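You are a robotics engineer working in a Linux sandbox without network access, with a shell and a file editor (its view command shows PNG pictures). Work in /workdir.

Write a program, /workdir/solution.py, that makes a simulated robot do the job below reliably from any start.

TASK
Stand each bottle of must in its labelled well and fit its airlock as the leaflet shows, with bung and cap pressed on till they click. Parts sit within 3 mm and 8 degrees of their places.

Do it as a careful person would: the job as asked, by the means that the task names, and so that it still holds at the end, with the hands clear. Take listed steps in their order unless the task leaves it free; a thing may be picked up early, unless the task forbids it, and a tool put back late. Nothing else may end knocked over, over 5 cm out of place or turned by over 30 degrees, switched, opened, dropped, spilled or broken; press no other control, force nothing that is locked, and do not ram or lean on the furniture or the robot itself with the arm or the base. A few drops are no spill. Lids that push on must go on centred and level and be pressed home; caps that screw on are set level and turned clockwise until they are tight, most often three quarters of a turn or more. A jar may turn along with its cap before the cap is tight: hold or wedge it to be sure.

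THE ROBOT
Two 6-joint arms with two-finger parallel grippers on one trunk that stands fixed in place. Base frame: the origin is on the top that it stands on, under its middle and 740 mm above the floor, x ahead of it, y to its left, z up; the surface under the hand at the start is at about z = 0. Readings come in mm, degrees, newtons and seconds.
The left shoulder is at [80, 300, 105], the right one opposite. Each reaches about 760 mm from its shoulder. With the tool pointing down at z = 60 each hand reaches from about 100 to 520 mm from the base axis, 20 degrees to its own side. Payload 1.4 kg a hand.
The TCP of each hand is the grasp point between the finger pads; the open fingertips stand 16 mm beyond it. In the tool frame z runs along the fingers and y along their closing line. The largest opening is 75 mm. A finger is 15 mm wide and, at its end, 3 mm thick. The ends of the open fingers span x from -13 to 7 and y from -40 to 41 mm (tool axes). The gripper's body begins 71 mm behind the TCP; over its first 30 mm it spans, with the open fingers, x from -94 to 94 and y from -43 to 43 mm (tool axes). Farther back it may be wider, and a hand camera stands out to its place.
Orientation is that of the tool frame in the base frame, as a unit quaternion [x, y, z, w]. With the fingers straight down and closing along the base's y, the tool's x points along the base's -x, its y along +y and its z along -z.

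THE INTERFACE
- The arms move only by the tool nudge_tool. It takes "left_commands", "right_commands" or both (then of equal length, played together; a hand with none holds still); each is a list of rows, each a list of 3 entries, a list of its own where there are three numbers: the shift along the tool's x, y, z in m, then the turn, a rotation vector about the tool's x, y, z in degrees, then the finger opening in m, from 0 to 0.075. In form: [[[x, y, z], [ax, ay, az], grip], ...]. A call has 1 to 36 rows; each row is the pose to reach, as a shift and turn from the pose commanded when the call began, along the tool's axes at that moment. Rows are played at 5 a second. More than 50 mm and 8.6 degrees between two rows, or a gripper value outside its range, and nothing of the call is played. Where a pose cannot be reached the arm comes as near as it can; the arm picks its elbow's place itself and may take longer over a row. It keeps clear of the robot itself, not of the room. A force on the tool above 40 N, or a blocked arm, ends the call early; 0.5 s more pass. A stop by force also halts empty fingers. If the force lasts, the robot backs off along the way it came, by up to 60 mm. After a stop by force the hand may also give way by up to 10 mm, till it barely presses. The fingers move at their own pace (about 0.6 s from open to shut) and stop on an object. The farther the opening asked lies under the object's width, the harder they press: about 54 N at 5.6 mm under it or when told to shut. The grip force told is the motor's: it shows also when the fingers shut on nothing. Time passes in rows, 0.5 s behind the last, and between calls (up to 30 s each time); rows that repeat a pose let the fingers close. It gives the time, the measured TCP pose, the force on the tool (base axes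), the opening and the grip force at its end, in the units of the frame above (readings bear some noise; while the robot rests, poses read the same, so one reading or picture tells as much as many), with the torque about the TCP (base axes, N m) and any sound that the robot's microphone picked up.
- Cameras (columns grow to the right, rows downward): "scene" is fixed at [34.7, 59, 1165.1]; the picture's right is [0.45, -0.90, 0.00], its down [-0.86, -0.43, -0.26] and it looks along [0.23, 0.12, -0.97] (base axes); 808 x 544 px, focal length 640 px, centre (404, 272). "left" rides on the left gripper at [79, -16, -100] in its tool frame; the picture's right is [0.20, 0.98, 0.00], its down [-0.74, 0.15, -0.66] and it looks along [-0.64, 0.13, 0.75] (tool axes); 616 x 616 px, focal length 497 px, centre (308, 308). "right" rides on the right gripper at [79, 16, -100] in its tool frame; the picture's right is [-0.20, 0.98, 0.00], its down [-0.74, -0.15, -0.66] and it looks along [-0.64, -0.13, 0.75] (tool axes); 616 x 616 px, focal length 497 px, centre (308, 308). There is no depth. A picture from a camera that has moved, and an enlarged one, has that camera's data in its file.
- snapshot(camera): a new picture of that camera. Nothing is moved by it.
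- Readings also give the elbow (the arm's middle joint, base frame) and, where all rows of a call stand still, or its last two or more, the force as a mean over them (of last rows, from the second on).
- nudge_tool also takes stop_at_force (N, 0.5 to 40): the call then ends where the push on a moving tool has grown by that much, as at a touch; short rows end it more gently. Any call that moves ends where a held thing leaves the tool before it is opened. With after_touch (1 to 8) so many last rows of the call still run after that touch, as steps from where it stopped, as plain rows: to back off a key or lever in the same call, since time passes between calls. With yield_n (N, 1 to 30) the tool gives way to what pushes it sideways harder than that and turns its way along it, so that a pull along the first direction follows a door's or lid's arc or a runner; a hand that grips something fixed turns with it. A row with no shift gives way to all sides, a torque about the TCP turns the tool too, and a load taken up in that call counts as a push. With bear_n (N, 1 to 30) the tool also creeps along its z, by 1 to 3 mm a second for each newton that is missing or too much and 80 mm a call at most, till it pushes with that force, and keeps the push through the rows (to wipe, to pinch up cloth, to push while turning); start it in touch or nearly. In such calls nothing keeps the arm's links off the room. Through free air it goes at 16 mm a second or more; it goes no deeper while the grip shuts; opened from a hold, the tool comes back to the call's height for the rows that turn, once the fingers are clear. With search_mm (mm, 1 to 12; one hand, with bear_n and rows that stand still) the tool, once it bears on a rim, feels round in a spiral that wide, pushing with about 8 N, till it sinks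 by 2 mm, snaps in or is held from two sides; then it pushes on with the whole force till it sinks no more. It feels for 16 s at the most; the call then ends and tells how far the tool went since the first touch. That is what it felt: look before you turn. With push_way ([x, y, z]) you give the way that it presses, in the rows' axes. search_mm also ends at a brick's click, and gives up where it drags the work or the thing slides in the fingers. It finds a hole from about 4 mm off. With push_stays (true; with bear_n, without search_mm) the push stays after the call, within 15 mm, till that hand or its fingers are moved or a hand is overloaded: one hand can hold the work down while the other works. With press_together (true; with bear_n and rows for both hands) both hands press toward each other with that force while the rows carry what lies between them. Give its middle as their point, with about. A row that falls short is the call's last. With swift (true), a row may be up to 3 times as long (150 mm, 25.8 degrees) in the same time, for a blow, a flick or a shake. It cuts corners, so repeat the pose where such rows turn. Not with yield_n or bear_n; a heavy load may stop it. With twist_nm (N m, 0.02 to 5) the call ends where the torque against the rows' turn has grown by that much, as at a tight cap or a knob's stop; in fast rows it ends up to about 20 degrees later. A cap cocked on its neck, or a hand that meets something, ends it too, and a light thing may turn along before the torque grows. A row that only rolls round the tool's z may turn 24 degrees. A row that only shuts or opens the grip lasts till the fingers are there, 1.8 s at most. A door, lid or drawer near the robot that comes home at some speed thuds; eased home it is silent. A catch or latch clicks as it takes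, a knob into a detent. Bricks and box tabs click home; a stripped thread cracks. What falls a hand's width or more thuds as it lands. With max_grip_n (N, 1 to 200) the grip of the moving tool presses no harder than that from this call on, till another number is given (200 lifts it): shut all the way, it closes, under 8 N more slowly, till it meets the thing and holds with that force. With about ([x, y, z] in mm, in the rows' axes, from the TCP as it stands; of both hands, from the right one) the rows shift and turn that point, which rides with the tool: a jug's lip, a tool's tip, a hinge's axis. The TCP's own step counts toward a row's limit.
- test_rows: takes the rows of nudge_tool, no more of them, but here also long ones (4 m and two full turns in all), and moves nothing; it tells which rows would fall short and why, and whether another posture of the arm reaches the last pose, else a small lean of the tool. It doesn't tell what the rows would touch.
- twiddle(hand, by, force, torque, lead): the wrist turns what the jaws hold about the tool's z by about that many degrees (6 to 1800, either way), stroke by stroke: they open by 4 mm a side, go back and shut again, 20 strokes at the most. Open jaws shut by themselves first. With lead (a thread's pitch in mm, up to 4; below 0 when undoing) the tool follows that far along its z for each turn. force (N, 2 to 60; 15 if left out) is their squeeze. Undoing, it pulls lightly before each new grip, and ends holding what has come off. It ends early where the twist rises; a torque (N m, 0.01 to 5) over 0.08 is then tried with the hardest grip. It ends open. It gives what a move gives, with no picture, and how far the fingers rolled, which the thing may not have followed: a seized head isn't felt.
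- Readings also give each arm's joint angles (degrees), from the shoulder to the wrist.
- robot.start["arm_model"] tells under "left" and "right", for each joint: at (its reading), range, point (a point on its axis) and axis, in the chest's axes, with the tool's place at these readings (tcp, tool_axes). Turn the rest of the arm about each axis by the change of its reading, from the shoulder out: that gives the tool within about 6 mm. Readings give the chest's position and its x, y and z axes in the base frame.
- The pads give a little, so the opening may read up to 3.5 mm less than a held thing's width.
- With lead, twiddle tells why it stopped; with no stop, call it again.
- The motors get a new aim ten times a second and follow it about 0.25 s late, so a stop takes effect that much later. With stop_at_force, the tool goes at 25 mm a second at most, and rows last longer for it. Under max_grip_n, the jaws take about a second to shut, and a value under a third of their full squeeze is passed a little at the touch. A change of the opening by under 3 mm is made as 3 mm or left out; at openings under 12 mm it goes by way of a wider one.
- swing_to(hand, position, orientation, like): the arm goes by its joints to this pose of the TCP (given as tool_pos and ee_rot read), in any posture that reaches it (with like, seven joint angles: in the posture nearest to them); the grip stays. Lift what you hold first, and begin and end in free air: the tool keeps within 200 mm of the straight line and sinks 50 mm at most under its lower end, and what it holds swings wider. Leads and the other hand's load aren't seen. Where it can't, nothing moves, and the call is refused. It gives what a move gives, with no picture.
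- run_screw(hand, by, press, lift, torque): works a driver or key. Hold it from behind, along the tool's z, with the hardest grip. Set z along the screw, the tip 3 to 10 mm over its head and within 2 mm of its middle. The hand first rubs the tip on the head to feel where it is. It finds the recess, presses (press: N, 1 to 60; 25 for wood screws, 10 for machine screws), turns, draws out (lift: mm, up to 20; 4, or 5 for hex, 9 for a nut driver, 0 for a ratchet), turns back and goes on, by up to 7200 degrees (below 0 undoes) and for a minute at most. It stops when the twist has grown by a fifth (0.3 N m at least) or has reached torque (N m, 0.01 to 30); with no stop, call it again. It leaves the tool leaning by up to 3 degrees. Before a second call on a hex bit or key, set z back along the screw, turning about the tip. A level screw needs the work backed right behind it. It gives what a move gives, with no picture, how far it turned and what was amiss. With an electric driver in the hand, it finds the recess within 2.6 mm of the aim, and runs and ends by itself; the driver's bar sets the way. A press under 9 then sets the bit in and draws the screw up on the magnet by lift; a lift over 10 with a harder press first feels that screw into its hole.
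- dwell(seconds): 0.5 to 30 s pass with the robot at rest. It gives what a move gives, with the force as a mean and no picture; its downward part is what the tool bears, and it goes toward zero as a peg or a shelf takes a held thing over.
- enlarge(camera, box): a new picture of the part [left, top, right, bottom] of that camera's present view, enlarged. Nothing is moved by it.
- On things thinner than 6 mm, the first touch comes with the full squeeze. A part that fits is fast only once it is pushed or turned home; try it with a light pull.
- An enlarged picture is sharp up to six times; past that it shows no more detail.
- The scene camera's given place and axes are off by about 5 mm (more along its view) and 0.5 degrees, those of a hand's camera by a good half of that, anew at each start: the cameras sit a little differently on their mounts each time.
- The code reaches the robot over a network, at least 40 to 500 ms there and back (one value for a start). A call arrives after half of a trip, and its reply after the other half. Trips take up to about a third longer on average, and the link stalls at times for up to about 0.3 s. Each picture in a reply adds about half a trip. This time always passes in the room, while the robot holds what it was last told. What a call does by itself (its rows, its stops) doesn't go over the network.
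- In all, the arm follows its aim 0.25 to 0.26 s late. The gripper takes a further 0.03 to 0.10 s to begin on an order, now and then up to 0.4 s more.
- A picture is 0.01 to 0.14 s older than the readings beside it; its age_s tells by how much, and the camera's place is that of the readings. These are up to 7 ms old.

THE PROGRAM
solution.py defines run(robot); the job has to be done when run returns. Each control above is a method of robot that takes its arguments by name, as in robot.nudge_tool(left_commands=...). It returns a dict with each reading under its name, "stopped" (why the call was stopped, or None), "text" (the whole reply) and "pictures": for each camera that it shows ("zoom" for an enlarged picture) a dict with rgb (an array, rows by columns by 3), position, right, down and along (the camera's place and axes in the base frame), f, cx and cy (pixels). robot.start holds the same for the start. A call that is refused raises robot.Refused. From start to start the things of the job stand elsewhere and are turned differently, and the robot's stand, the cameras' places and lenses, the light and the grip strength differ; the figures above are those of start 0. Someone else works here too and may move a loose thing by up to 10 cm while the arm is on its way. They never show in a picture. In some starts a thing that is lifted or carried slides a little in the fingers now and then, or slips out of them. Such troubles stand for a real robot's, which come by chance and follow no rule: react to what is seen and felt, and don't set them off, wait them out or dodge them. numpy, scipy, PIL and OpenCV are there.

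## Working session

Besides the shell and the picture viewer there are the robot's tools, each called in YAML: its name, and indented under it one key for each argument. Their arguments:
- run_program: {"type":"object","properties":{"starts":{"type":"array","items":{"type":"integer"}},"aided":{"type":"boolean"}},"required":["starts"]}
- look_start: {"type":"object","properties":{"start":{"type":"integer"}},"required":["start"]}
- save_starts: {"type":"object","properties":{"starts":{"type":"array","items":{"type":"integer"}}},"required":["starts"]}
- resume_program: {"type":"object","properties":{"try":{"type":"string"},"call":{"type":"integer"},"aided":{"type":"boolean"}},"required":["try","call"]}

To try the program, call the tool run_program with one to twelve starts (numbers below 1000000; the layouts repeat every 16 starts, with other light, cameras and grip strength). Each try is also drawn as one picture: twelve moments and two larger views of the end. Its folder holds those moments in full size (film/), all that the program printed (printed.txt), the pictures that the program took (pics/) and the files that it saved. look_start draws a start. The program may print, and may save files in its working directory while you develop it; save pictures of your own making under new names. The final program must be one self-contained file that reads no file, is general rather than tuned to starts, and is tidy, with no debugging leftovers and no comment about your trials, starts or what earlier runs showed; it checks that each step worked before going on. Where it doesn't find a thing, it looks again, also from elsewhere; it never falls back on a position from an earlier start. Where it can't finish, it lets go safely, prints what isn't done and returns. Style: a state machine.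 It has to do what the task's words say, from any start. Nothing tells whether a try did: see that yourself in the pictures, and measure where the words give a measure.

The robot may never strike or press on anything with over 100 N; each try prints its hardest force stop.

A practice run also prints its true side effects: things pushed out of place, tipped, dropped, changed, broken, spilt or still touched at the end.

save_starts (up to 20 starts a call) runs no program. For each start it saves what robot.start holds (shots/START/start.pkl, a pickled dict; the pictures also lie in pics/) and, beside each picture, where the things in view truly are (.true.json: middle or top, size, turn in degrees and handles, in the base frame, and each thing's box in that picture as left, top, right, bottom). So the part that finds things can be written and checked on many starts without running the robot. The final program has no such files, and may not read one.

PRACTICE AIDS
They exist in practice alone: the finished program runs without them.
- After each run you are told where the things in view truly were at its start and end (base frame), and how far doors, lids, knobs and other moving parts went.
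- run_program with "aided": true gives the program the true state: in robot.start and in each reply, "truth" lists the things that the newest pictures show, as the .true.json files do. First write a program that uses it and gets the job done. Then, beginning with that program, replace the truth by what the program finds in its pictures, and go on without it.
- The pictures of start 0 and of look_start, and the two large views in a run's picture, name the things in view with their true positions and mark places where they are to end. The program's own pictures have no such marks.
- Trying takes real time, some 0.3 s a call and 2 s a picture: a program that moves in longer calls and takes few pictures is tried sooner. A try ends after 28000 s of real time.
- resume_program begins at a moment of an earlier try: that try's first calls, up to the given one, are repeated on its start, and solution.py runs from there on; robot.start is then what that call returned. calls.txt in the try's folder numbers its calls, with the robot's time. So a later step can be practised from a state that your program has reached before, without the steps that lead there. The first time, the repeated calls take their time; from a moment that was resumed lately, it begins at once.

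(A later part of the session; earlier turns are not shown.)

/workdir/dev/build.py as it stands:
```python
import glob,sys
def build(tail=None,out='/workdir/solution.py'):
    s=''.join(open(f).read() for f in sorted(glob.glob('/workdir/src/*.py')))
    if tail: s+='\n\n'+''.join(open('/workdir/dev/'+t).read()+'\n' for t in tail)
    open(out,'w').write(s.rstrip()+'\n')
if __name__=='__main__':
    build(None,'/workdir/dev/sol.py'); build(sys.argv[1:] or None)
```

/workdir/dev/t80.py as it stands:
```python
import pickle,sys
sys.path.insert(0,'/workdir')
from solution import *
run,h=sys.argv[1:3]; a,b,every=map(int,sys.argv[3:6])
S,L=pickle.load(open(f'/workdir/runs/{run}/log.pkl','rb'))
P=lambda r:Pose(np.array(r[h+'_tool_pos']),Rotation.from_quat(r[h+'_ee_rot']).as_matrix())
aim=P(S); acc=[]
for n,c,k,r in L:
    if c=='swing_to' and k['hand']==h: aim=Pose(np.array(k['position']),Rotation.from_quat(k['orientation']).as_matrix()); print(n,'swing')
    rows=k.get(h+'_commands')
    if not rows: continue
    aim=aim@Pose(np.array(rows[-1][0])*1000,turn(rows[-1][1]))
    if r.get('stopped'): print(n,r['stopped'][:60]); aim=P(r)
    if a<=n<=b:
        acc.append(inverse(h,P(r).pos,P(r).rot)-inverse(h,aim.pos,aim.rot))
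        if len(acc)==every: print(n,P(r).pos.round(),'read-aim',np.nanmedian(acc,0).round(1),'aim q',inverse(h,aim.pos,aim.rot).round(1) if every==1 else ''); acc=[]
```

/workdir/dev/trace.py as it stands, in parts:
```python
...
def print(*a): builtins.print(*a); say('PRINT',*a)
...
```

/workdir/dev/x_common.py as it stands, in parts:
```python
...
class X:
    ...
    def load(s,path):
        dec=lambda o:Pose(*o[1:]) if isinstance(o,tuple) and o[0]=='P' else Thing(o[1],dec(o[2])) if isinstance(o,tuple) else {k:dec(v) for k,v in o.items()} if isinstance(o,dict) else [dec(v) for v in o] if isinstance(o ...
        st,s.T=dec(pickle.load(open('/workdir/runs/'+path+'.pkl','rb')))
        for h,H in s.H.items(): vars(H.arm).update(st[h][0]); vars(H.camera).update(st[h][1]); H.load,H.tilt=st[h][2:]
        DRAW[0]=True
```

```bash
cd /workdir; export OMP_NUM_THREADS=1 OPENBLAS_NUM_THREADS=1; cat > dev/t82.py <<'EOF'
import pickle,sys,glob
import numpy as np
for d in sorted(sum([glob.glob(f'/workdir/runs/{a}*/log.pkl') for a in sys.argv[1:]],[])):
    S,L=pickle.load(open(d,'rb'))
    L=[x for x in L if 'left_tool_pos' in x[3]]
    for i,(n,c,k,r) in enumerate(L):
        if r.get('stopped') and i>0 and i+2<len(L):
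            h='left' if 'left_commands' in k else 'right'
            o='right' if h=='left' else 'left'
            a=np.array(L[i-1][3][o+'_tool_pos']); b=np.array(r[o+'_tool_pos']); c2=np.array(L[i+1][3][o+'_tool_pos'])
            print(d.split('/')[-2],n,h,str(r['stopped'])[:70],'| other at',a.round(),'moved',(b-a).round(1),(c2-a).round(1), L[i+1][1])
EOF
python3 dev/t82.py 060 058 059 04 05 | head -60; python3 dev/t80.py 060_start210 left 1 1100 12
```

```text
042_start66 8 right stopped in row 25 (right hand): the arm was blocked; the commanded pos | other at [404. 279. 596.] moved [ 0.1  0.  -0.2] [ 0.1  0.1 -0.2] swing_to
042_start66 24 right stopped in row 25 (right hand): the arm was blocked; the commanded pos | other at [379. 276. 509.] moved [ 0.  -0.1 -0.1] [ 0.  -0.2 -0.1] swing_to
042_start66 179 right stopped in row 36 (right hand): the arm was blocked; the commanded pos | other at [272.  58. 178.] moved [-0.1 -0.3  0.2] [ 0.  -0.2  0.2] swing_to
042_start66 424 right stopped in row 32 (right hand): the arm was blocked; the commanded pos | other at [400. 276. 598.] moved [0. 0. 0.] [0.  0.1 0. ] swing_to
042_start66 610 left stopped in row 14 (left hand): the held thing left the tool; the comma | other at [ 442. -277.  586.] moved [0.  0.1 0. ] [0.  0.3 0. ] swing_to
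042_start66 656 right stopped in row 4 (right hand): the arm was blocked; the commanded pose | other at [402. 278. 596.] moved [0.  0.2 0.1] [-0.1  0.2  0.1] swing_to
042_start68 257 left stopped in row 6 (left hand): the held thing left the tool; the comman | other at [ 407. -278.  748.] moved [0.  0.2 0. ] [0.  0.2 0. ] swing_to
042_start71 275 left stopped in row 8 (left hand): the held thing left the tool; the comman | other at [ 343. -280.  730.] moved [ 0.   0.2 -0.1] [ 0.   0.2 -0.1] swing_to
046_start66 39 right stopped in row 34 (right hand): the arm was blocked; the commanded pos | other at [401. 278. 596.] moved [0.  0.  0.1] [0.  0.1 0.1] swing_to
047_start66 10 right stopped in row 30 (right hand): the arm was blocked; the commanded pos | other at [391. 288. 592.] moved [ 0.1 -0.1 -0.1] [ 0.1 -0.1 -0.2] swing_to
048_start82 9 right stopped in row 28 (right hand): the arm was blocked; the commanded pos | other at [228. 279. 649.] moved [-0.1  0.   0.1] [-0.1  0.   0.1] swing_to
048_start82 13 right stopped in row 12 (right hand): the arm was blocked; the commanded pos | other at [287. 276. 311.] moved [ 0.  -0.1  0.1] [ 0.  -0.1  0.2] swing_to
048_start82 27 right stopped in row 14 (right hand): the arm was blocked; the commanded pos | other at [333. 145. 500.] moved [ 0.2  0.1 -0.3] [ 0.3  0.2 -0.3] swing_to
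048_start82 149 right stopped in row 3 (right hand): the arm was blocked; the commanded pose | other at [266.  57. 178.] moved [ 0.1  0.1 -0.1] [ 0.1  0.1 -0.1] swing_to
048_start82 330 right stopped in row 32 (right hand): the arm was blocked; the commanded pos | other at [399. 272. 596.] moved [-0.1  0.   0.1] [-0.1  0.   0.1] swing_to
048_start82 491 right stopped in row 32 (right hand): the arm was blocked; the commanded pos | other at [396. 273. 599.] moved [ 0.  -0.1  0. ] [ 0.  -0.1  0. ] swing_to
049_start85 21 right stopped in row 24 (right hand): the arm was blocked; the commanded pos | other at [383. 277. 633.] moved [ 0.1  0.  -0.1] [ 0.1  0.  -0.1] swing_to
049_start85 365 left stopped in row 8 (left hand): the held thing left the tool; the comman | other at [ 355. -276.  521.] moved [ 0.   0.  -0.1] [0.  0.1 0. ] swing_to
049_start86 530 right stopped in row 16 (right hand): the held thing left the tool; the comm | other at [310. 278. 553.] moved [ 0.1 -0.1 -0.1] [ 0.  -0.3  0. ] swing_to
050_start89 125 left stopped in row 6 (left hand): the held thing left the tool; the comman | other at [ 298. -278.  757.] moved [0.  0.2 0. ] [0.  0.2 0. ] swing_to
050_start89 207 right stopped in row 5 (right hand): the arm was blocked; the commanded pose | other at [355. 278. 548.] moved [0.  0.  0.1] [-0.1  0.   0.1] swing_to
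050_start89 209 right stopped in row 4 (right hand): the arm was blocked; the commanded pose | other at [355. 278. 548.] moved [0. 0. 0.] [0. 0. 0.] swing_to
050_start89 211 right stopped in row 4 (right hand): the arm was blocked; the commanded pose | other at [355. 278. 548.] moved [0. 0. 0.] [0. 0. 0.] swing_to
050_start89 213 right stopped in row 4 (right hand): the arm was blocked; the commanded pose | other at [355. 278. 548.] moved [0. 0. 0.] [0.1 0.  0. ] swing_to
050_start89 215 right stopped in row 4 (right hand): the arm was blocked; the commanded pose | other at [355. 278. 548.] moved [0. 0. 0.] [0. 0. 0.] swing_to
050_start89 217 right stopped in row 4 (right hand): the arm was blocked; the commanded pose | other at [355. 278. 548.] moved [0. 0. 0.] [0. 0. 0.] swing_to
050_start89 219 right stopped in row 4 (right hand): the arm was blocked; the commanded pose | other at [355. 278. 548.] moved [0. 0. 0.] [0. 0. 0.] swing_to
050_start89 221 right stopped in row 4 (right hand): the arm was blocked; the commanded pose | other at [355. 278. 548.] moved [0. 0. 0.] [0. 0. 0.] swing_to
050_start89 223 right stopped in row 4 (right hand): the arm was blocked; the commanded pose | other at [355. 278. 548.] moved [0. 0. 0.] [0. 0. 0.] swing_to
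050_start89 225 right stopped in row 4 (right hand): the arm was blocked; the commanded pose | other at [355. 278. 548.] moved [0. 0. 0.] [0. 0. 0.] swing_to
050_start89 227 right stopped in row 4 (right hand): the arm was blocked; the commanded pose | other at [355. 278. 548.] moved [0. 0. 0.] [0. 0. 0.] swing_to
050_start89 229 right stopped in row 4 (right hand): the arm was blocked; the commanded pose | other at [355. 278. 548.] moved [ 0.   0.  -0.1] [ 0.   0.  -0.1] swing_to
050_start89 231 right stopped in row 4 (right hand): the arm was blocked; the commanded pose | other at [355. 278. 548.] moved [0. 0. 0.] [0. 0. 0.] swing_to
050_start89 233 right stopped in row 4 (right hand): the arm was blocked; the commanded pose | other at [355. 278. 548.] moved [0. 0. 0.] [0. 0. 0.] swing_to
050_start89 235 right stopped in row 4 (right hand): the arm was blocked; the commanded pose | other at [355. 278. 548.] moved [0. 0. 0.] [0. 0. 0.] swing_to
050_start89 237 right stopped in row 4 (right hand): the arm was blocked; the commanded pose | other at [355. 278. 548.] moved [0. 0. 0.] [0. 0. 0.] swing_to
050_start89 239 right stopped in row 4 (right hand): the arm was blocked; the commanded pose | other at [355. 278. 548.] moved [0. 0. 0.] [0. 0. 0.] swing_to
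050_start89 241 right stopped in row 4 (right hand): the arm was blocked; the commanded pose | other at [355. 278. 548.] moved [0. 0. 0.] [0. 0. 0.] swing_to
050_start89 243 right stopped in row 4 (right hand): the arm was blocked; the commanded pose | other at [355. 278. 548.] moved [0. 0. 0.] [0. 0. 0.] swing_to
050_start89 245 right stopped in row 4 (right hand): the arm was blocked; the commanded pose | other at [355. 278. 548.] moved [0. 0. 0.] [0. 0. 0.] swing_to
050_start89 247 right stopped in row 4 (right hand): the arm was blocked; the commanded pose | other at [355. 278. 548.] moved [0. 0. 0.] [0. 0. 0.] swing_to
050_start94 232 right stopped in row 8 (right hand): the held thing left the tool; the comma | other at [293. 278. 676.] moved [-1.1 -0.1  0.4] [-1.1 -0.1  0.4] swing_to
052_start101 85 right stopped in row 35 (right hand): the arm was blocked; the commanded pos | other at [315. 279. 663.] moved [0.  0.1 0.1] [0.  0.1 0.1] swing_to
052_start101 138 right stopped in row 33 (right hand): the arm was blocked; the commanded pos | other at [329. 279. 651.] moved [-1.   0.2  0.3] [-1.   0.2  0.3] swing_to
052_start101 196 right stopped in row 36 (right hand): the arm was blocked; the commanded pos | other at [163.   7. 180.] moved [ 0.  -0.2  0.3] [ 0.1 -0.2  0.3] swing_to
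052_start101 339 right stopped in row 36 (right hand): the arm was blocked; the commanded pos | other at [334. 274. 646.] moved [-0.9 -0.4  0.5] [-1.  -0.4  0.6] swing_to
052_start105 275 right stopped in row 5 (right hand): the arm was blocked; the commanded pose | other at [309. 277. 553.] moved [ 0.  -0.1  0. ] [ 0.  -0.1  0.1] swing_to
052_start105 279 right stopped in row 17 (right hand): the arm was blocked; the commanded pos | other at [309. 277. 554.] moved [-0.1 -0.2  0. ] [-0.1 -0.2  0. ] swing_to
052_start105 282 right stopped in row 8 (right hand): the arm was blocked; the commanded pose | other at [309. 276. 554.] moved [0. 0. 0.] [0.  0.1 0. ] swing_to
052_start105 295 right stopped in row 8 (right hand): the arm was blocked; the commanded pose | other at [309. 276. 554.] moved [0. 0. 0.] [0. 0. 0.] swing_to
053_start194 11 right stopped in row 26 (right hand): the arm was blocked; the commanded pos | other at [447. 279. 581.] moved [ 0.1  0.2 -0.3] [ 0.1  0.2 -0.3] swing_to
053_start194 84 right stopped in row 36 (right hand): the arm was blocked; the commanded pos | other at [396. 277. 600.] moved [0.  0.  0.2] [-0.1  0.   0.2] swing_to
053_start194 222 right stopped in row 28 (right hand): the arm was blocked; the commanded pos | other at [242. 234. 178.] moved [0.2 0.  0.3] [0.2 0.  0.3] swing_to
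053_start194 460 right stopped in row 28 (right hand): the arm was blocked; the commanded pos | other at [396. 280. 596.] moved [0. 0. 0.] [0. 0. 0.] swing_to
053_start194 819 right stopped in row 2 (right hand): the arm was blocked; the commanded pose | other at [398. 280. 595.] moved [0.1 0.2 0. ] [0.1 0.2 0. ] swing_to
053_start197 206 left stopped in row 16 (left hand): the held thing left the tool; the comma | other at [ 437. -277.  735.] moved [ 0.1  0.1 -0.1] [ 0.   0.1 -0.1] swing_to
053_start197 329 right stopped in row 35 (right hand): the arm was blocked; the commanded pos | other at [335. -54. 171.] moved [ 0.3 -0.1  0.3] [0.3 0.  0.3] swing_to
055_start297 248 left stopped in row 14 (left hand): the held thing left the tool; the comma | other at [ 284. -277.  568.] moved [0.  0.5 0. ] [0.  0.6 0. ] swing_to
055_start301 332 left stopped in row 6 (left hand): the held thing left the tool; the comman | other at [ 406. -277.  594.] moved [ 0.  -0.1  0.1] [-0.1 -0.1  0.1] swing_to
060_start210 10 right stopped in row 24 (right hand): the arm was blocked; the commanded pos | other at [308. 280. 553.] moved [0.  0.  0.2] [-0.1  0.1  0.2] swing_to
4 swing
79 [359. 108. 198.] read-aim [-0.3 -0.1 -0.2  0.8 -0.  -0.1] aim q 
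94 [401.  89. 177.] read-aim [-0.1 -0.5  1.   0.5 -0.2  0.5] aim q 
114 [272. 232. 150.] read-aim [0.  0.2 1.2 3.8 0.2 0.5] aim q 
128 [270. 229. 148.] read-aim [-0.   0.1  1.2  3.9  0.2  0.4] aim q 
151 [266. 504. 164.] read-aim [-1.4 -0.3  0.6  0.4 -0.2 -0.7] aim q 
167 [278. 516. 139.] read-aim [-1.1 -0.6  0.9  0.2 -0.1 -0.6] aim q 
184 [284.  40. 180.] read-aim [-0.7  0.5  1.6  2.7 -0.2 -0.2] aim q 
200 [285.  43. 148.] read-aim [ 0.1  0.4  2.   2.8 -0.1  0.5] aim q 
222 [502. 282. 138.] read-aim [-0.5 -0.9  2.1 -0.4  0.  -0.2] aim q 
239 [278. 136. 180.] read-aim [ 0.3 -0.2  1.9  2.9  0.2  0.5] aim q 
257 [277. 135. 153.] read-aim [ 0.2 -0.   2.   3.1  0.   0.6] aim q 
280 [403. 287.  35.] read-aim [-0.7 -1.1  1.8  0.4 -0.  -0.3] aim q 
297 [268. 232. 178.] read-aim [-0.5 -1.   1.2  1.2 -0.2 -0.4] aim q 
334 [270. 347. 106.] read-aim [-0.6 -1.6  1.1  0.5 -0.3 -0.4] aim q 
349 [299. 366.  37.] read-aim [-1.5 -1.1  1.4  0.4 -0.5 -1.2] aim q 
365 [278.  40. 208.] read-aim [-1.3 -1.1  1.4  0.4 -0.5 -1.1] aim q 
381 [285.  43. 191.] read-aim [ 0.  -1.   2.2 -0.2 -0.1  0.1] aim q 
396 [286.  44. 173.] read-aim [ 0.  -1.8  2.  -0.2  0.1  0.1] aim q 
472 [ 146. -145.  116.] read-aim [ 0.1 -0.9  0.6  0.5 -0.3  2.8] aim q 
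488 [ 125. -178.   53.] read-aim [ 0.5 -1.2  2.2 -1.3 -0.5  0.7] aim q 
504 [270. 229. 214.] read-aim [-0.5 -0.7  1.3  0.8 -0.6 -0.3] aim q 
542 [227. 283. 648.] read-aim [-0.8 -0.7  0.9  0.8 -0.7 -0.3] aim q 
629 [223. 284. 652.] read-aim [-0.2 -0.5  3.5 -1.4 -0.5  0.9] aim q 
651 [ 189. -206.   45.] read-aim [ 0.1 -1.   0.9 -0.3 -0.7  1.2] aim q 
668 [266. 233. 240.] read-aim [-0.6 -1.   1.2  0.8 -0.7  0.6] aim q 
690 [314. -79. 108.] read-aim [-0.6 -1.1  1.3  0.8 -0.8  0.4] aim q 
705 [360. -91.  40.] read-aim [ 0.1 -0.9  1.8 -0.2 -0.7  1.1] aim q 
722 [284.  46. 238.] read-aim [-0.4 -0.7  1.5  0.1 -0.7  0.6] aim q 
738 [269.  56. 242.] read-aim [-0.5 -0.7  1.5  0.1 -0.6  0.7] aim q 
754 [283.  45. 223.] read-aim [-0.4 -0.8  1.6  0.1 -0.4  0.7] aim q 
776 [272. 140. 268.] read-aim [-0.4 -0.9  2.6 -1.1 -0.5  0.5] aim q 
793 [273. 140. 222.] read-aim [-0.5 -0.8  1.6  0.6 -0.7  0.6] aim q 
814 [215. -56.  24.] read-aim [ 0.3 -0.7  0.3  0.9 -0.8  1.1] aim q 
829 [217. -56.  61.] read-aim [ 0.5 -0.5  0.2  0.9 -0.7  1.4] aim q 
845 [270. 232. 224.] read-aim [-0.7 -0.9  1.2  1.  -0.6  0.4] aim q 
861 [267. 231. 213.] read-aim [-0.6 -1.1  1.2  0.8 -0.5  0.5] aim q 
961 [ 278. -170.   58.] read-aim [-0.6 -1.3  1.3  0.1 -0.6  0.8] aim q 
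976 [ 283. -185.   31.] read-aim [-0.  -1.5  2.2 -1.  -0.2  0.5] aim q 
993 [272. 139. 247.] read-aim [-0.1 -1.3  2.2 -1.  -0.2  0.6] aim q 
1009 [274. 140. 217.] read-aim [-0.6 -0.9  1.6  0.4 -0.6  0.3] aim q 
```

```bash
cd /workdir; export OMP_NUM_THREADS=1 OPENBLAS_NUM_THREADS=1; python3 dev/build.py; python3 dev/lint.py; wc -l src/*.py solution.py; md5sum solution.py; diff dev/final_a_16of16.py solution.py; cat src/90_job.py | head -420
```

```text
unused local find_leaflet total
unused local find_leaflet total
unused arg outline eye
unused arg outline step
unused arg corrected bend
attrs never read set()
3001 lines; >120: 0 max 120
[]
2479 def hover(self, site, gap, tolerance, tries=5, inserted=False):
2481 for _ in range(tries):
2940 """Raises the load off its seat, unless it turns out to be fast there; then tries again or lays it down."""
   116 src/10_base.py
   128 src/20_kin.py
   237 src/30_arm.py
   267 src/40_shapes.py
   490 src/50_vision.py
   206 src/60_cameras.py
   204 src/70_plan.py
   117 src/75_grasp.py
   272 src/77_world.py
   179 src/78_choose.py
   360 src/80_hand.py
   424 src/90_job.py
  3000 solution.py
  6000 total
7a8a964e5ca85e4f62064e62e81dc008  solution.py
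287a288
>     DROOP = np.array([0.0, 0.0, 1.2, 0.0, 0.0, 0.0])
421c422,423
<         """A Kalman step on each moved joint's sag and friction. A wide miss has some other cause."""
---
>         """A Kalman step on each moved joint's sag and friction. A wide miss has some other cause.
>         The elbow may droop farther: making up for that lifts the hand, so it cannot press on anything."""
424c426
<         for j in np.flatnonzero(ways) if np.all(abs(miss) < most + 1.5) else ():
---
>         for j in np.flatnonzero(ways) if np.all(abs(miss) < most + self.DROOP + 1.5) else ():
431c433
<         self.sag = np.clip(self.sag, -most, most)
---
>         self.sag = np.clip(self.sag, -most, most + self.DROOP)
# ---------------------------------------------------------------------------------------------
# The job, as a state machine: each state does one step, checks it and returns the next state
# ---------------------------------------------------------------------------------------------

class Job:
    PATIENCE = 10

    def __init__(self, robot):
        self.link = Link(robot)
        self.hands = {side: Hand(self.link, side) for side in SIDE}
        self.scene = SceneCamera(self.link)
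        self.planner = Planner(World(), self.hands)
        self.overhead = camera_pose(robot.start["pictures"]["scene"]).pos
        self.hand = self.hands["left"]
        self.move = self.site = None
        self.views, self.flaws = [], []
        self.setbacks = self.searches = self.attempts = self.clicks = 0

    def run(self):
        state = self.prepare
        while state is not None:
            try:
                state = state()
            except (Setback, ValueError) as setback:
                print(f"Setback in {state.__name__}: {setback}")
                self.setbacks += 1
                state = self.remedy(state)

    def remedy(self, state):
        """The state that follows a setback in a state."""
        if state in (self.finish, self.give_up):
            return self.report
        if self.setbacks > 2 * self.PATIENCE:
            return self.give_up
        if state == self.press:
            return self.release
        if state == self.release:
            return self.release if self.hand.load else self.verify
        if state == self.verify and self.hand.load is None:
            return self.look_again
        return self.lift_clear if self.hand.holds() and self.move.thing not in self.world.others else self.back_off

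    @property
    def world(self):
        return self.planner.world

    @property
    def step(self):
        return min(self.world.built.values())

    @property
    def wary(self):
        return not self.world.wells

    @property
    def clicked(self):
        """Whether the piece that is being moved has clicked home."""
        return PIECES[self.move.thing.name].clicks and self.link.clicks > self.clicks

    def travel(self, hand, joints, wary=False):
        hand.travel(self.planner.room(hand.side, wary=wary), joints)

    def park(self, hand):
        self.travel(hand, hand.parking, self.wary)

    def use(self, side):
        """Makes way for a hand."""
        self.park(self.hands[OTHER[side]])
        self.hand = self.hands[side]

    def open_parking(self, side, aside=180.0, above=430.0):
        """The parking place that leaves most of what is of interest in the scene camera's sight."""
        joints, hidden = parking_places(self.hands[side].arm, self.overhead, aside, above)
        return joints[(hidden @ self.world.interest + 0.002 * abs(joints - REST).sum(1)).argmin()]

    def look(self, camera):
        """A camera's whole view, with the robot masked."""
        view = camera.survey()
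        view.hide_balls(MAST[:2], 10)
        for side, hand in self.hands.items():
            view.hide_balls(np.vstack([base_balls(side)] + [hand.body(1)] * (camera is not hand.camera)), 12)
        return view

    def look_down(self):
        """The scene camera's view, with the arms moved aside."""
        for side in (self.hand.side, OTHER[self.hand.side]):
            self.travel(self.hands[side], self.open_parking(side, 90.0, 290.0), self.wary)
        return self.look(self.scene)

    def look_from(self, sides, points, rises, rank=0, wary=True, **aim):
        """A view of points by one of these hands, the best or one further down the ranks; None if there is none."""
        options = [(rating, side, q) for side in sides
                   for rating, q in viewpoints(self.planner.free_room(side, wary=wary), self.hands[side].camera,
                                               points, rises, **aim)[:12]]
        options = sorted((option for option in options if option[0] > 0.0), key=lambda option: -option[0])
        for _, side, q in options[3 * rank:][:3]:
            self.use(side)
            self.hand.arm.grip = WIDE_OPEN
            try:
                self.travel(self.hand, q, wary)
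            except NoWay:
                continue
            return self.look(self.hand.camera)
        return None

    def look_over(self, sides, weights):
        """A hand's view of as much of the table as it can take in, going by the weights of its cells."""
        wanted = weights > 0.02 * weights.max()
        return self.look_from(sides, CELLS[wanted], (42, 90), weights=weights[wanted])

    # -- Getting to know the table

    def prepare(self):
        """Raises the hands off the table and checks their cameras."""
        for side, hand in self.hands.items():
            start, pitch = hand.arm.pose, links(side, hand.arm.joints)[2][1][:, 1]
            raised = start.turned(turn(-45 * pitch), start.pos).shifted(170 * UP)
            hand.arm.play([start.shifted(20 * UP)] + [raised] * 4)
            hand.arm.rest()
            hand.camera.calibrate()
            hand.parking = self.open_parking(side)
            self.park(hand)
            if hand.camera.support < 0.9:
                hand.camera.calibrate()
        return self.survey

    def survey(self):
        """Maps the table roughly from above, with the arms moved aside in turn."""
        for _ in range(2):
            self.views.append(self.look_down())
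            self.world.leaflet = find_leaflet(self.views)
            self.world.review(self.views[-1])
            if not self.world.missing():
                break
        return self.explore

    def explore(self):
        """Has each hand look over its part of the table until it has seen enough things to be calibrated by."""
        for side in SIDE:
            known = near([thing.middle for thing in self.world.things()], 50)
            weights = within_reach(side) * (0.3 + self.world.interest + known)
            found = 0
            for count in range(9):
                view = self.look_over([side], weights)
                if view is None:
                    break
                self.world.spot(view)
                self.views.append(view)
                weights[cells_shown(view)] *= 0.2
                found += sum(thing.quality > 0.4 for thing in view.found)
                if count >= 4 and found >= 12:
                    break
        return self.calibrate

    def calibrate(self):
        """Finds the errors of the arms' readings and of the scene camera, then draws the map anew."""
        cameras = [self.scene] + [hand.camera for hand in self.hands.values()]
        adjust(cameras, self.views)
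        self.planner.world = World(find_leaflet(self.views))
        for view in self.views:
            self.world.spot(view)
        adjust(cameras, self.views)
        for view in self.views:
            self.world.merge(view)
        for view in self.views[::-1]:
            if self.world.holder is not None and not self.world.wells:
                self.world.read_wells(view)
        self.views.clear()
        for side, hand in self.hands.items():
            hand.parking = self.open_parking(side)
        self.park(self.hand)
        return self.choose

    def search(self):
        """Looks for what is missing, by the hands and from above, first where it is likeliest to be."""
        world, checked = self.world, []
        world.interest **= 0.4
        for count in range(14):
            for thing in world.doubtful():
                if all(norm(thing.middle - place) > 40 for place in checked):
                    checked.append(thing.middle)
                    world.interest[near(thing.middle, thing.shape.radius + 35)] += 10.0
            view = self.look_down() if count % 5 == 2 else self.look_over(SIDE, world.interest)
            if view is not None:
                world.review(view)
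            if not self.lacking():
                break
            if count == 6:
                world.fallen.update(self.needed() & set(world.missing()))
        self.park(self.hand)
        return self.choose

    def read_wells(self):
        """Reads the holder's labels, which are on one of its long sides."""
        nearer = np.sign(self.world.holder.pose.local(np.zeros(3))[1])
        for rank, side in itertools.product(range(4), (nearer, -nearer)):
            holder = self.world.holder.pose
            dots = holder.apply(np.vstack([label(well, side)[0][::4] for well in WELLS]))
            facing = side * holder.rot[:, 1]
            view = self.look_from(SIDE, dots + 12 * facing, (28, 72), rank, wary=rank < 1, facing=facing)
            if view is not None:
                self.world.review(view)
                self.world.read_wells(view)
            if self.world.wells:
                self.park(self.hand)
                return self.choose
        raise Setback("the labels cannot be read")

    def needed(self):
        return {self.world.name(flavour, self.step) for flavour in FLAVOURS}

    def lacking(self):
        """Whether the holder or a piece that this step needs is not on the map."""
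        return any(name in {"holder", *self.needed()} for name in self.world.missing())

    def choose(self):
        if self.step == len(STEPS) or self.setbacks > self.PATIENCE:
            return self.finish
        self.world.review(self.look(self.scene))
        if self.lacking() and self.searches < 2:
            self.searches += 1
            return self.search
        if self.world.holder is not None and not self.world.wells:
            return self.read_wells
        waiting = [flavour for flavour in FLAVOURS if self.world.built[flavour] == self.step]
        self.move = self.planner.choose(waiting, self.step) if self.world.wells else None
        if self.move is None:
            self.world.interest[near([thing.middle for thing in self.world.loose(*self.needed())], 130)] += 3.0
            self.setbacks += 3
            return self.search
        self.attempts = 0
        return self.fetch

    # -- Moving one piece

    def fetch(self):
        """Takes the chosen thing and lifts it."""
        thing, stance = self.move.thing, self.move.pick
        self.use(stance.hand)
        hand, self.site = self.hand, None
        self.planner.tried.append(stance)
        hand.piece = piece_of(thing)
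        hand.arm.grip = hand.piece.opening
        tool = backed(stance.tool, stance.behind)
        self.travel(hand, hand.arm.solve(hand.reachable(tool, tool.pos)))
        try:
            pose = hand.find(thing)
        except Setback:
            self.world.lose(thing)
            self.world.review(self.look(hand.camera))
            raise
        if angle_between(pose.axis, thing.pose.axis) > (25 if thing.stray else 90):
            thing.pose = resting(thing.shape, pose.axis).shifted(pose.along(thing.shape.top / 2) * [1, 1, 0])
            thing.blur = 2.0
            self.planner.tried.pop()
            raise Setback(f"the {thing.name} lies otherwise than it seemed")
        hand.shut(thing.name, hand.straddle(thing.name, thing.shape, pose, stance.grip))
        self.world.take(thing)
        hand.lift(stance.above)
        self.planner.tried.pop()
        self.clicks = self.link.clicks
        return self.carry if self.move.flavour else self.lay_down

    def carry(self):
        """Carries the load to just above its seat and finds what it is to sit on."""
        hand, flavour, step = self.hand, self.move.flavour, self.step
        seat, below = self.world.seat(flavour, step), self.world.support(flavour, step)
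        stance = self.planner.seatings(flavour, step).get((hand.side, self.move.put.tilt), self.move.put)
        above = seat.shifted((hand.piece.clear + LEEWAY) * UP)
        self.use(hand.side)
        self.travel(hand, hand.arm.solve(hand.reachable(carried_to(stance.tool, hand.load.pose, above), above.pos)))
        standing = self.world.standing_on(flavour, step)
        if below is self.world.holder and self.post_watcher(self.planner.lookouts(stance, flavour)):
            self.site = WatchedSite(hand, below, seat, standing, self.hands[OTHER[hand.side]])
        else:
            self.site = Site(hand, below, seat, standing, self.world.stacks(flavour) if step else [])
        hand.measure(self.site, 22.0)
        return self.insert

    def post_watcher(self, lookouts):
        """Sends the other hand to one of these lookouts, another at each attempt; tells whether it got there."""
        for _, joints in lookouts[3 * self.attempts % max(len(lookouts), 1):][:12:2]:
            try:
                self.travel(self.hands[OTHER[self.hand.side]], joints)
                return True
            except NoWay:
                continue
        return False

    def insert(self):
        self.hand.insert(self.site)
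        return self.seating(self.hand.piece)

    def seating(self, piece):
        return self.press if piece.clicks else self.centre if piece.play else self.release

    def centre(self):
        self.hand.centre(self.site)
        return self.release

    def press(self):
        self.hand.press(self.site, self.clicks)
        return self.release

    def release(self):
        if not self.hand.piece.play and not self.hand.piece.clicks:
            self.hand.push(self.site, 1.0)
        self.hand.let_go()
        self.hand.withdraw(RETREAT)
        return self.verify

    def verify(self):
        """Checks that the piece sits well and has clicked if it should; if not, takes hold of it again."""
        hand, name, flavour = self.hand, self.move.thing.name, self.move.flavour
        piece = PIECES[name]
        self.attempts += 1
        pose, well_seated = hand.inspect(name, self.site)
        if self.clicked if piece.clicks else well_seated:
            return self.note
        if self.attempts >= 4:
            self.flaws.append(f"the {STEPS[self.step]} of the {flavour} must is not quite home")
            return self.note
        hand.shut(name, hand.straddle(name, piece.shown, pose, self.move.put.grip))
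        hand.arm.carry(piece.weight)
        if hand.measure(self.site, inserted=True)[2] > 5:
            return self.lift_clear
        hand.aim_at_seat(self.site)
        return self.seating(piece) if piece.clicks or piece.play else self.insert

    def look_again(self):
        """Checks from farther back a piece that went into its seat but could not be made out there."""
        if self.attempts < 3 and not self.clicked:
            self.hand.withdraw(20.0)
            return self.verify
        if not self.clicked:
            self.flaws.append(f"the {STEPS[self.step]} of the {self.move.flavour} must could not be checked")
        return self.note

    def note(self):
        """Enters the piece as fitted."""
        self.world.built[self.move.flavour] += 1
        self.setbacks = self.searches = 0
        self.use(self.hand.side)
        return self.choose

    def lay_down(self):
        """Puts the load on a free spot of the table, from where it can be taken in a better way."""
        hand, goal = self.hand, self.move.goal
        name = hand.load.name
        tool = carried_to(self.move.put.tool, hand.load.pose, goal.shifted(45 * UP))
        self.travel(hand, hand.arm.solve(hand.reachable(tool, tool.pos)))
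        pose = hand.set_down(goal)
        hand.let_go()
        middle = pose.along(KINDS[name].shape.top / 2)
        laid = Thing(name, resting(KINDS[name].shape, goal.axis).shifted(middle * [1, 1, 0]), 1.0, 2.0)
        self.world.others.append(replace(laid, stray=laid.lying and name not in LYING))
        hand.withdraw(STAND_OFF)
        self.setbacks += 1
        return self.choose

    # -- Setbacks and the end

    def lift_clear(self):
        """Raises the load off its seat, unless it turns out to be fast there; then tries again or lays it down."""
        hand, site = self.hand, self.site
        hand.bear(hand.piece.weight)
        if site is not None and hand.depth(site) > 5:
            hand.rise(8 * UP * (not self.clicked), free=False)
            if self.clicked or (hand.rise(hand.depth(site) * UP, free=False) > 14 and not hand.piece.play):
                hand.aim_at_seat(site)
                return self.seating(hand.piece)
        elif site is None and hand.arm.pose.pos[2] < 200:
            with suppress(Setback):
                hand.rise(30 * UP)
        self.site = None
        self.use(hand.side)
        self.world.review(self.look(self.scene))
        self.attempts += 1
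        if self.move.flavour and self.attempts < 4 and self.setbacks <= self.PATIENCE:
            return self.carry
        self.planner.tried.append(self.move.put)
        held = {(hand.side, self.move.pick.tilt): self.move.pick}
        self.move = self.planner.laying(self.move.thing, held) or self.move
        return self.carry if self.move.flavour else self.lay_down

    def back_off(self):
        """Frees the hand and takes it out of the way."""
        hand = self.hand
        if hand.load is not None:
            self.world.fallen.add(hand.load.name)
            self.world.interest[near(hand.arm.pose.pos, 220)] = 3.0
        hand.let_go()
        if self.planner.room(hand.side).gap(hand.arm.joints, hand.balls()) < 10:
            hand.withdraw(RETREAT)
        try:
            self.park(hand)
        except NoWay:
            hand.withdraw(RETREAT)
            raise
        return self.choose

    def give_up(self):
        """Lowers what is still in the hand until something bears it, and lets go."""
        hand = self.hand
        while hand.holds() and hand.rise(-12 * UP, free=False) < 7:
            continue
        hand.bear(0.0)
        hand.let_go()
        hand.withdraw(RETREAT)
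        return self.finish

    def finish(self):
        for hand in (self.hand, self.hands[OTHER[self.hand.side]]):
            self.park(hand)
        return self.report

    def report(self):
        undone = [f"the {STEPS[step]} of the {flavour} must is not in its place"
                  for flavour, built in self.world.built.items() for step in range(built, len(STEPS))] + self.flaws
        print("Not done: " + "; ".join(undone) if undone else "All three airlocks are fitted.")
```

run_program:
  starts: [216,217,218,219,220,221,222,223]

```text
start 216: the program ran to its end; ended at 1853 s after 878 calls; force stops 0; side effects: none; picture: runs/061_start216/film.png
truly, at the start (base frame, mm): bottle holder middle [168.0, 0.0, 19.0], turned 85.0 degrees; plum must bottle middle [377.0, 227.0, 71.0], turned -60.0 degrees; airlock cup middle [559.0, -285.0, 32.0], turned 109.0 degrees; airlock bell middle [382.0, -178.0, 17.0], turned 42.0 degrees; grape must bottle middle [443.0, 29.0, 71.0], turned -133.0 degrees; airlock cup middle [501.0, -53.0, 32.0], turned 96.0 degrees; airlock bell middle [271.0, -116.0, 17.0], turned 46.0 degrees; quince must bottle middle [313.0, 60.0, 71.0], turned 154.0 degrees; airlock cup middle [503.0, -267.0, 17.0], turned 142.0 degrees; airlock bell middle [529.0, -468.0, 17.0], turned -164.0 degrees; rubber bung middle [66.0, 77.0, 14.0], turned -54.0 degrees; airlock cap middle [358.0, -509.0, 12.0], turned -51.0 degrees; rubber bung middle [369.0, 145.0, 14.0], turned -62.0 degrees; airlock cap middle [243.0, -245.0, 12.0], turned -67.0 degrees; rubber bung middle [161.0, 226.0, 14.0], turned 173.0 degrees; airlock cap middle [245.0, -497.0, 12.0], turned 53.0 degrees
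truly, at the end (base frame, mm): bottle holder middle [168.0, 0.0, 19.0], turned 85.0 degrees; plum must bottle middle [162.0, -95.0, 81.0], turned -68.0 degrees; grape must bottle middle [168.0, -1.0, 81.0], turned -169.0 degrees; quince must bottle middle [176.0, 94.0, 81.0], turned 101.0 degrees; airlock cup middle [162.0, -96.0, 176.0], turned -36.0 degrees; airlock cap middle [168.0, -1.0, 204.0], turned 54.0 degrees; airlock cap middle [162.0, -96.0, 204.0], turned -48.0 degrees; rubber bung middle [162.0, -95.0, 150.0], turned 150.0 degrees; airlock cap middle [176.0, 94.0, 204.0], turned -167.0 degrees
Setback in fetch: the bung is not to be seen where it should be
All three airlocks are fitted.

start 217: the program ran to its end; ended at 1537 s after 913 calls; force stops 0; side effects: none; picture: runs/061_start217/film.png
truly, at the start (base frame, mm): bottle holder middle [301.0, 77.0, 19.0], turned 72.0 degrees; plum must bottle middle [428.0, 436.0, 71.0], turned 16.0 degrees; airlock cup middle [386.0, -152.0, 32.0], turned 125.0 degrees; airlock bell middle [434.0, -14.0, 17.0], turned 76.0 degrees; grape must bottle middle [179.0, 319.0, 71.0], turned 89.0 degrees; airlock cup middle [626.0, -254.0, 32.0], turned -172.0 degrees; airlock bell middle [347.0, -218.0, 17.0], turned 135.0 degrees; quince must bottle middle [456.0, 63.0, 71.0], turned 168.0 degrees; airlock cup middle [449.0, -104.0, 32.0], turned -152.0 degrees; airlock bell middle [371.0, -469.0, 17.0], turned 121.0 degrees; rubber bung middle [138.0, -8.0, 14.0], turned 8.0 degrees; airlock cap middle [187.0, -298.0, 12.0], turned -16.0 degrees; rubber bung middle [275.0, 404.0, 14.0], turned -89.0 degrees; airlock cap middle [256.0, -215.0, 12.0], turned -24.0 degrees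; rubber bung middle [372.0, 303.0, 14.0], turned 138.0 degrees; airlock cap middle [256.0, -302.0, 12.0], turned -122.0 degrees
truly, at the end (base frame, mm): bottle holder middle [301.0, 77.0, 19.0], turned 72.0 degrees; plum must bottle middle [272.0, -15.0, 81.0], turned -67.0 degrees; airlock cup middle [300.0, 76.0, 176.0], turned 165.0 degrees; grape must bottle middle [300.0, 76.0, 81.0], turned 21.0 degrees; airlock cup middle [272.0, -15.0, 176.0], turned -127.0 degrees; quince must bottle middle [329.0, 167.0, 81.0], turned 172.0 degrees; airlock cup middle [330.0, 168.0, 176.0], turned -114.0 degrees; rubber bung middle [329.0, 167.0, 150.0], turned 56.0 degrees; airlock cap middle [272.0, -15.0, 204.0], turned 57.0 degrees; rubber bung middle [272.0, -15.0, 150.0], turned 164.0 degrees; airlock cap middle [330.0, 168.0, 204.0], turned 18.0 degrees; rubber bung middle [300.0, 76.0, 150.0], turned 90.0 degrees; airlock cap middle [300.0, 76.0, 204.0], turned -15.0 degrees
All three airlocks are fitted.

start 218: the program ran to its end; ended at 1721 s after 1015 calls; force stops 0; side effects: none; picture: runs/061_start218/film.png
truly, at the start (base frame, mm): bottle holder middle [307.0, 204.0, 19.0], turned -89.0 degrees; plum must bottle middle [575.0, 485.0, 71.0], turned 37.0 degrees; airlock cup middle [537.0, -158.0, 32.0], turned 41.0 degrees; airlock bell middle [160.0, 24.0, 17.0], turned -172.0 degrees; grape must bottle middle [177.0, 417.0, 71.0], turned -58.0 degrees; airlock cup middle [161.0, -46.0, 32.0], turned -123.0 degrees; airlock bell middle [471.0, 172.0, 17.0], turned -129.0 degrees; quince must bottle middle [301.0, 561.0, 71.0], turned -50.0 degrees; airlock cup middle [535.0, -264.0, 32.0], turned 49.0 degrees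; airlock bell middle [331.0, -30.0, 17.0], turned -142.0 degrees; rubber bung middle [186.0, 167.0, 14.0], turned -108.0 degrees; airlock cap middle [413.0, 142.0, 12.0], turned 73.0 degrees; rubber bung middle [402.0, 461.0, 14.0], turned -40.0 degrees; airlock cap middle [434.0, 65.0, 12.0], turned 87.0 degrees; rubber bung middle [121.0, 497.0, 14.0], turned -165.0 degrees; airlock cap middle [279.0, -125.0, 12.0], turned 7.0 degrees
truly, at the end (base frame, mm): bottle holder middle [307.0, 204.0, 19.0], turned -89.0 degrees; plum must bottle middle [306.0, 300.0, 81.0], turned 21.0 degrees; grape must bottle middle [308.0, 204.0, 81.0], turned -141.0 degrees; airlock cup middle [309.0, 204.0, 176.0], turned -68.0 degrees; airlock bell middle [309.0, 110.0, 195.0], turned -111.0 degrees; quince must bottle middle [308.0, 109.0, 81.0], turned -141.0 degrees; airlock cup middle [308.0, 110.0, 176.0], turned 103.0 degrees; rubber bung middle [308.0, 109.0, 150.0], turned -131.0 degrees; airlock cap middle [306.0, 300.0, 204.0], turned 175.0 degrees; rubber bung middle [308.0, 204.0, 150.0], turned -83.0 degrees; airlock cap middle [308.0, 110.0, 204.0], turned -36.0 degrees; airlock cap middle [309.0, 204.0, 204.0], turned 45.0 degrees
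Setback in carry: the left arm was stopped: stopped in row 17 (left hand): the held thing left the tool; the commanded pose is now the measured one
Setback in insert: the cap stays on the rim
All three airlocks are fitted.

start 219: the program ran to its end; ended at 1431 s after 879 calls; force stops 0; side effects: none; picture: runs/061_start219/film.png
truly, at the start (base frame, mm): bottle holder middle [315.0, 1.0, 19.0], turned -96.0 degrees; plum must bottle middle [485.0, 150.0, 71.0], turned 115.0 degrees; airlock cup middle [142.0, -74.0, 32.0], turned 134.0 degrees; airlock bell middle [365.0, -454.0, 17.0], turned -88.0 degrees; grape must bottle middle [573.0, 339.0, 71.0], turned -170.0 degrees; airlock cup middle [417.0, 62.0, 32.0], turned 98.0 degrees; airlock bell middle [184.0, -224.0, 17.0], turned 95.0 degrees; quince must bottle middle [447.0, -87.0, 71.0], turned 89.0 degrees; airlock cup middle [514.0, -207.0, 32.0], turned 178.0 degrees; airlock bell middle [386.0, -180.0, 17.0], turned 58.0 degrees; rubber bung middle [116.0, 146.0, 14.0], turned -118.0 degrees; airlock cap middle [310.0, -262.0, 12.0], turned 44.0 degrees; rubber bung middle [478.0, 272.0, 14.0], turned -142.0 degrees; airlock cap middle [282.0, -359.0, 12.0], turned 50.0 degrees; rubber bung middle [319.0, 217.0, 14.0], turned -47.0 degrees; airlock cap middle [268.0, -471.0, 12.0], turned 61.0 degrees
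truly, at the end (base frame, mm): bottle holder middle [315.0, 1.0, 19.0], turned -96.0 degrees; plum must bottle middle [323.0, 94.0, 81.0], turned 96.0 degrees; grape must bottle middle [316.0, 0.0, 81.0], turned 133.0 degrees; airlock cup middle [323.0, 94.0, 176.0], turned 42.0 degrees; airlock bell middle [306.0, -96.0, 195.0], turned 144.0 degrees; quince must bottle middle [305.0, -96.0, 81.0], turned 97.0 degrees; rubber bung middle [323.0, 95.0, 150.0], turned -152.0 degrees; airlock cap middle [315.0, 0.0, 204.0], turned 112.0 degrees; airlock cap middle [305.0, -96.0, 204.0], turned 134.0 degrees; airlock cap middle [323.0, 94.0, 204.0], turned 173.0 degrees
All three airlocks are fitted.

start 220: the program ran to its end; ended at 1846 s after 926 calls; force stops 0; side effects: none; picture: runs/061_start220/film.png
truly, at the start (base frame, mm): bottle holder middle [294.0, -24.0, 19.0], turned -86.0 degrees; plum must bottle middle [503.0, -3.0, 71.0], turned -56.0 degrees; airlock cup middle [152.0, -146.0, 32.0], turned -50.0 degrees; airlock bell middle [208.0, -76.0, 17.0], turned 70.0 degrees; grape must bottle middle [356.0, 378.0, 71.0], turned -38.0 degrees; airlock cup middle [401.0, -127.0, 32.0], turned 142.0 degrees; airlock bell middle [86.0, -133.0, 17.0], turned 155.0 degrees; quince must bottle middle [504.0, 122.0, 71.0], turned -76.0 degrees; airlock cup middle [367.0, -494.0, 32.0], turned 54.0 degrees; airlock bell middle [504.0, -91.0, 17.0], turned -157.0 degrees; rubber bung middle [399.0, 192.0, 14.0], turned -83.0 degrees; airlock cap middle [275.0, -342.0, 12.0], turned -100.0 degrees; rubber bung middle [473.0, 375.0, 14.0], turned 66.0 degrees; airlock cap middle [371.0, -253.0, 12.0], turned -117.0 degrees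; rubber bung middle [267.0, 270.0, 14.0], turned 118.0 degrees; airlock cap middle [300.0, -253.0, 12.0], turned 105.0 degrees
truly, at the end (base frame, mm): bottle holder middle [294.0, -24.0, 19.0], turned -86.0 degrees; plum must bottle middle [286.0, 70.0, 81.0], turned -61.0 degrees; grape must bottle middle [294.0, -24.0, 81.0], turned -100.0 degrees; airlock cup middle [286.0, 70.0, 176.0], turned -158.0 degrees; airlock bell middle [294.0, -25.0, 195.0], turned -147.0 degrees; quince must bottle middle [300.0, -118.0, 81.0], turned -90.0 degrees; airlock cap middle [286.0, 70.0, 204.0], turned -2.0 degrees; airlock cap middle [294.0, -24.0, 204.0], turned -70.0 degrees; rubber bung middle [286.0, 70.0, 150.0], turned 54.0 degrees; airlock cap middle [299.0, -118.0, 204.0], turned 154.0 degrees
All three airlocks are fitted.

start 221: the program ran to its end; ended at 1365 s after 759 calls; force stops 0; side effects: none; picture: runs/061_start221/film.png
truly, at the start (base frame, mm): bottle holder middle [295.0, 54.0, 19.0], turned -85.0 degrees; plum must bottle middle [273.0, 397.0, 71.0], turned 60.0 degrees; airlock cup middle [228.0, -206.0, 32.0], turned 74.0 degrees; airlock bell middle [433.0, -438.0, 17.0], turned 47.0 degrees; grape must bottle middle [214.0, 547.0, 71.0], turned 116.0 degrees; airlock cup middle [532.0, 56.0, 32.0], turned 160.0 degrees; airlock bell middle [187.0, -29.0, 17.0], turned 78.0 degrees; quince must bottle middle [496.0, 151.0, 71.0], turned -178.0 degrees; airlock cup middle [160.0, -286.0, 32.0], turned 16.0 degrees; airlock bell middle [230.0, -128.0, 17.0], turned -96.0 degrees; rubber bung middle [447.0, 247.0, 14.0], turned -147.0 degrees; airlock cap middle [344.0, -141.0, 12.0], turned -104.0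 degrees; rubber bung middle [396.0, 95.0, 14.0], turned 159.0 degrees; airlock cap middle [508.0, -76.0, 12.0], turned 89.0 degrees; rubber bung middle [181.0, 211.0, 14.0], turned -28.0 degrees; airlock cap middle [227.0, -483.0, 12.0], turned 72.0 degrees
truly, at the end (base frame, mm): bottle holder middle [295.0, 54.0, 19.0], turned -85.0 degrees; plum must bottle middle [286.0, 149.0, 81.0], turned 4.0 degrees; airlock cup middle [301.0, -41.0, 176.0], turned 92.0 degrees; grape must bottle middle [295.0, 55.0, 81.0], turned 16.0 degrees; airlock cup middle [286.0, 149.0, 176.0], turned 156.0 degrees; quince must bottle middle [302.0, -40.0, 81.0], turned 151.0 degrees; airlock cup middle [295.0, 55.0, 176.0], turned 77.0 degrees; rubber bung middle [286.0, 149.0, 150.0], turned -166.0 degrees; airlock cap middle [295.0, 55.0, 204.0], turned -108.0 degrees; rubber bung middle [295.0, 55.0, 150.0], turned -159.0 degrees; airlock cap middle [286.0, 149.0, 204.0], turned 104.0 degrees; airlock cap middle [301.0, -41.0, 204.0], turned -168.0 degrees
All three airlocks are fitted.

start 222: the program ran to its end; ended at 1678 s after 838 calls; force stops 0; side effects: none; picture: runs/061_start222/film.png
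truly, at the start (base frame, mm): bottle holder middle [310.0, -200.0, 19.0], turned -90.0 degrees; plum must bottle middle [154.0, -209.0, 71.0], turned 58.0 degrees; airlock cup middle [580.0, -492.0, 32.0], turned -35.0 degrees; airlock bell middle [300.0, -671.0, 17.0], turned -154.0 degrees; grape must bottle middle [133.0, 93.0, 71.0], turned 130.0 degrees; airlock cup middle [467.0, -184.0, 32.0], turned -5.0 degrees; airlock bell middle [352.0, -523.0, 17.0], turned -125.0 degrees; quince must bottle middle [436.0, -1.0, 71.0], turned -64.0 degrees; airlock cup middle [472.0, -662.0, 32.0], turned 128.0 degrees; airlock bell middle [433.0, -315.0, 17.0], turned 56.0 degrees; rubber bung middle [122.0, 1.0, 14.0], turned 84.0 degrees; airlock cap middle [291.0, -509.0, 12.0], turned 54.0 degrees; airlock cap middle [333.0, -420.0, 12.0], turned 64.0 degrees; airlock holder middle [440.0, -520.0, 15.0], turned -90.0 degrees
truly, at the end (base frame, mm): bottle holder middle [310.0, -200.0, 19.0], turned -90.0 degrees; plum must bottle middle [309.0, -106.0, 81.0], turned 124.0 degrees; airlock cup middle [310.0, -106.0, 176.0], turned -11.0 degrees; grape must bottle middle [310.0, -199.0, 81.0], turned 71.0 degrees; airlock cup middle [309.0, -199.0, 176.0], turned -50.0 degrees; quince must bottle middle [311.0, -296.0, 81.0], turned -103.0 degrees; airlock cup middle [311.0, -296.0, 176.0], turned 169.0 degrees; rubber bung middle [310.0, -199.0, 150.0], turned 12.0 degrees; airlock cap middle [310.0, -106.0, 204.0], turned -119.0 degrees; rubber bung middle [309.0, -106.0, 150.0], turned -78.0 degrees; airlock cap middle [311.0, -296.0, 204.0], turned 99.0 degrees; rubber bung middle [311.0, -296.0, 150.0], turned -150.0 degrees; airlock cap middle [309.0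, -199.0, 204.0], turned 94.0 degrees
Setback in fetch: the cup is not to be seen where it should be
All three airlocks are fitted.

start 223: the program ran to its end; ended at 1567 s after 862 calls; force stops 0; side effects: none; picture: runs/061_start223/film.png
truly, at the start (base frame, mm): bottle holder middle [216.0, 226.0, 19.0], turned -88.0 degrees; plum must bottle middle [352.0, 527.0, 71.0], turned 51.0 degrees; airlock cup middle [443.0, 157.0, 17.0], turned -26.0 degrees; airlock bell middle [400.0, 291.0, 17.0], turned -79.0 degrees; grape must bottle middle [427.0, 806.0, 71.0], turned 49.0 degrees; airlock cup middle [413.0, 53.0, 40.0], turned 142.0 degrees; airlock bell middle [143.0, 21.0, 17.0], turned 22.0 degrees; quince must bottle middle [434.0, 673.0, 71.0], turned 69.0 degrees; airlock cup middle [228.0, -146.0, 32.0], turned 157.0 degrees; airlock bell middle [308.0, -21.0, 17.0], turned 96.0 degrees; rubber bung middle [279.0, 781.0, 14.0], turned -99.0 degrees; airlock cap middle [214.0, -7.0, 12.0], turned -36.0 degrees; rubber bung middle [217.0, 745.0, 14.0], turned 35.0 degrees; airlock cap middle [629.0, 56.0, 12.0], turned 133.0 degrees; rubber bung middle [129.0, 483.0, 14.0], turned 172.0 degrees; airlock cap middle [348.0, 186.0, 12.0], turned -120.0 degrees
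truly, at the end (base frame, mm): bottle holder middle [216.0, 226.0, 19.0], turned -88.0 degrees; plum must bottle middle [212.0, 322.0, 81.0], turned 34.0 degrees; airlock cup middle [219.0, 129.0, 176.0], turned -92.0 degrees; grape must bottle middle [217.0, 224.0, 81.0], turned -23.0 degrees; airlock cup middle [217.0, 223.0, 176.0], turned -147.0 degrees; quince must bottle middle [219.0, 129.0, 81.0], turned -19.0 degrees; airlock cup middle [212.0, 322.0, 176.0], turned -126.0 degrees; rubber bung middle [217.0, 224.0, 150.0], turned -178.0 degrees; airlock cap middle [219.0, 129.0, 204.0], turned -61.0 degrees; airlock cap middle [212.0, 322.0, 204.0], turned 155.0 degrees; rubber bung middle [219.0, 129.0, 150.0], turned 104.0 degrees; airlock cap middle [217.0, 223.0, 204.0], turned -130.0 degrees
All three airlocks are fitted.
```

```bash
cd /workdir; export OMP_NUM_THREADS=1 OPENBLAS_NUM_THREADS=1; md5sum solution.py; cp solution.py dev/final_b.py; cat dev/ends.py; ls runs/061_start216 runs/061_start216/film; python3 dev/ends.py 061_start2{16,17,18,19,20,21,22,23}
```

```text
7a8a964e5ca85e4f62064e62e81dc008  solution.py
# per try: the last film frame, and the last three hand pictures taken before a scene look (the checks of the three caps)
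import sys,glob,os
from PIL import Image,ImageDraw
runs=sys.argv[1:]; S=210; o=Image.new('RGB',(2*(3*S),S*((len(runs)+1)//2)))
for i,r in enumerate(runs):
    P=sorted(glob.glob(f'runs/{r}/pics/*.png'),key=lambda p:int(os.path.basename(p).split('_')[0]))
    ks=[k-1 for k,p in enumerate(P) if p.endswith('scene.png')][-2:]+[len(P)-1]
    for j,k in enumerate(ks):
        o.paste(Image.open(P[k]).convert('RGB').resize((S,S)),((i%2)*3*S+j*S,(i//2)*S))
    ImageDraw.Draw(o).text(((i%2)*3*S+3,(i//2)*S+3),r,fill=(0,255,0))
o.save('v/ends.png')
runs/061_start216:
calls.txt
film
film.png
pics
printed.txt
solution.py

runs/061_start216/film:
00_0s.png
01_48s.png
02_138s.png
03_265s.png
04_377s.png
05_578s.png
06_831s.png
07_989s.png
08_1167s.png
09_1385s.png
10_1649s.png
11_1853s.png
```

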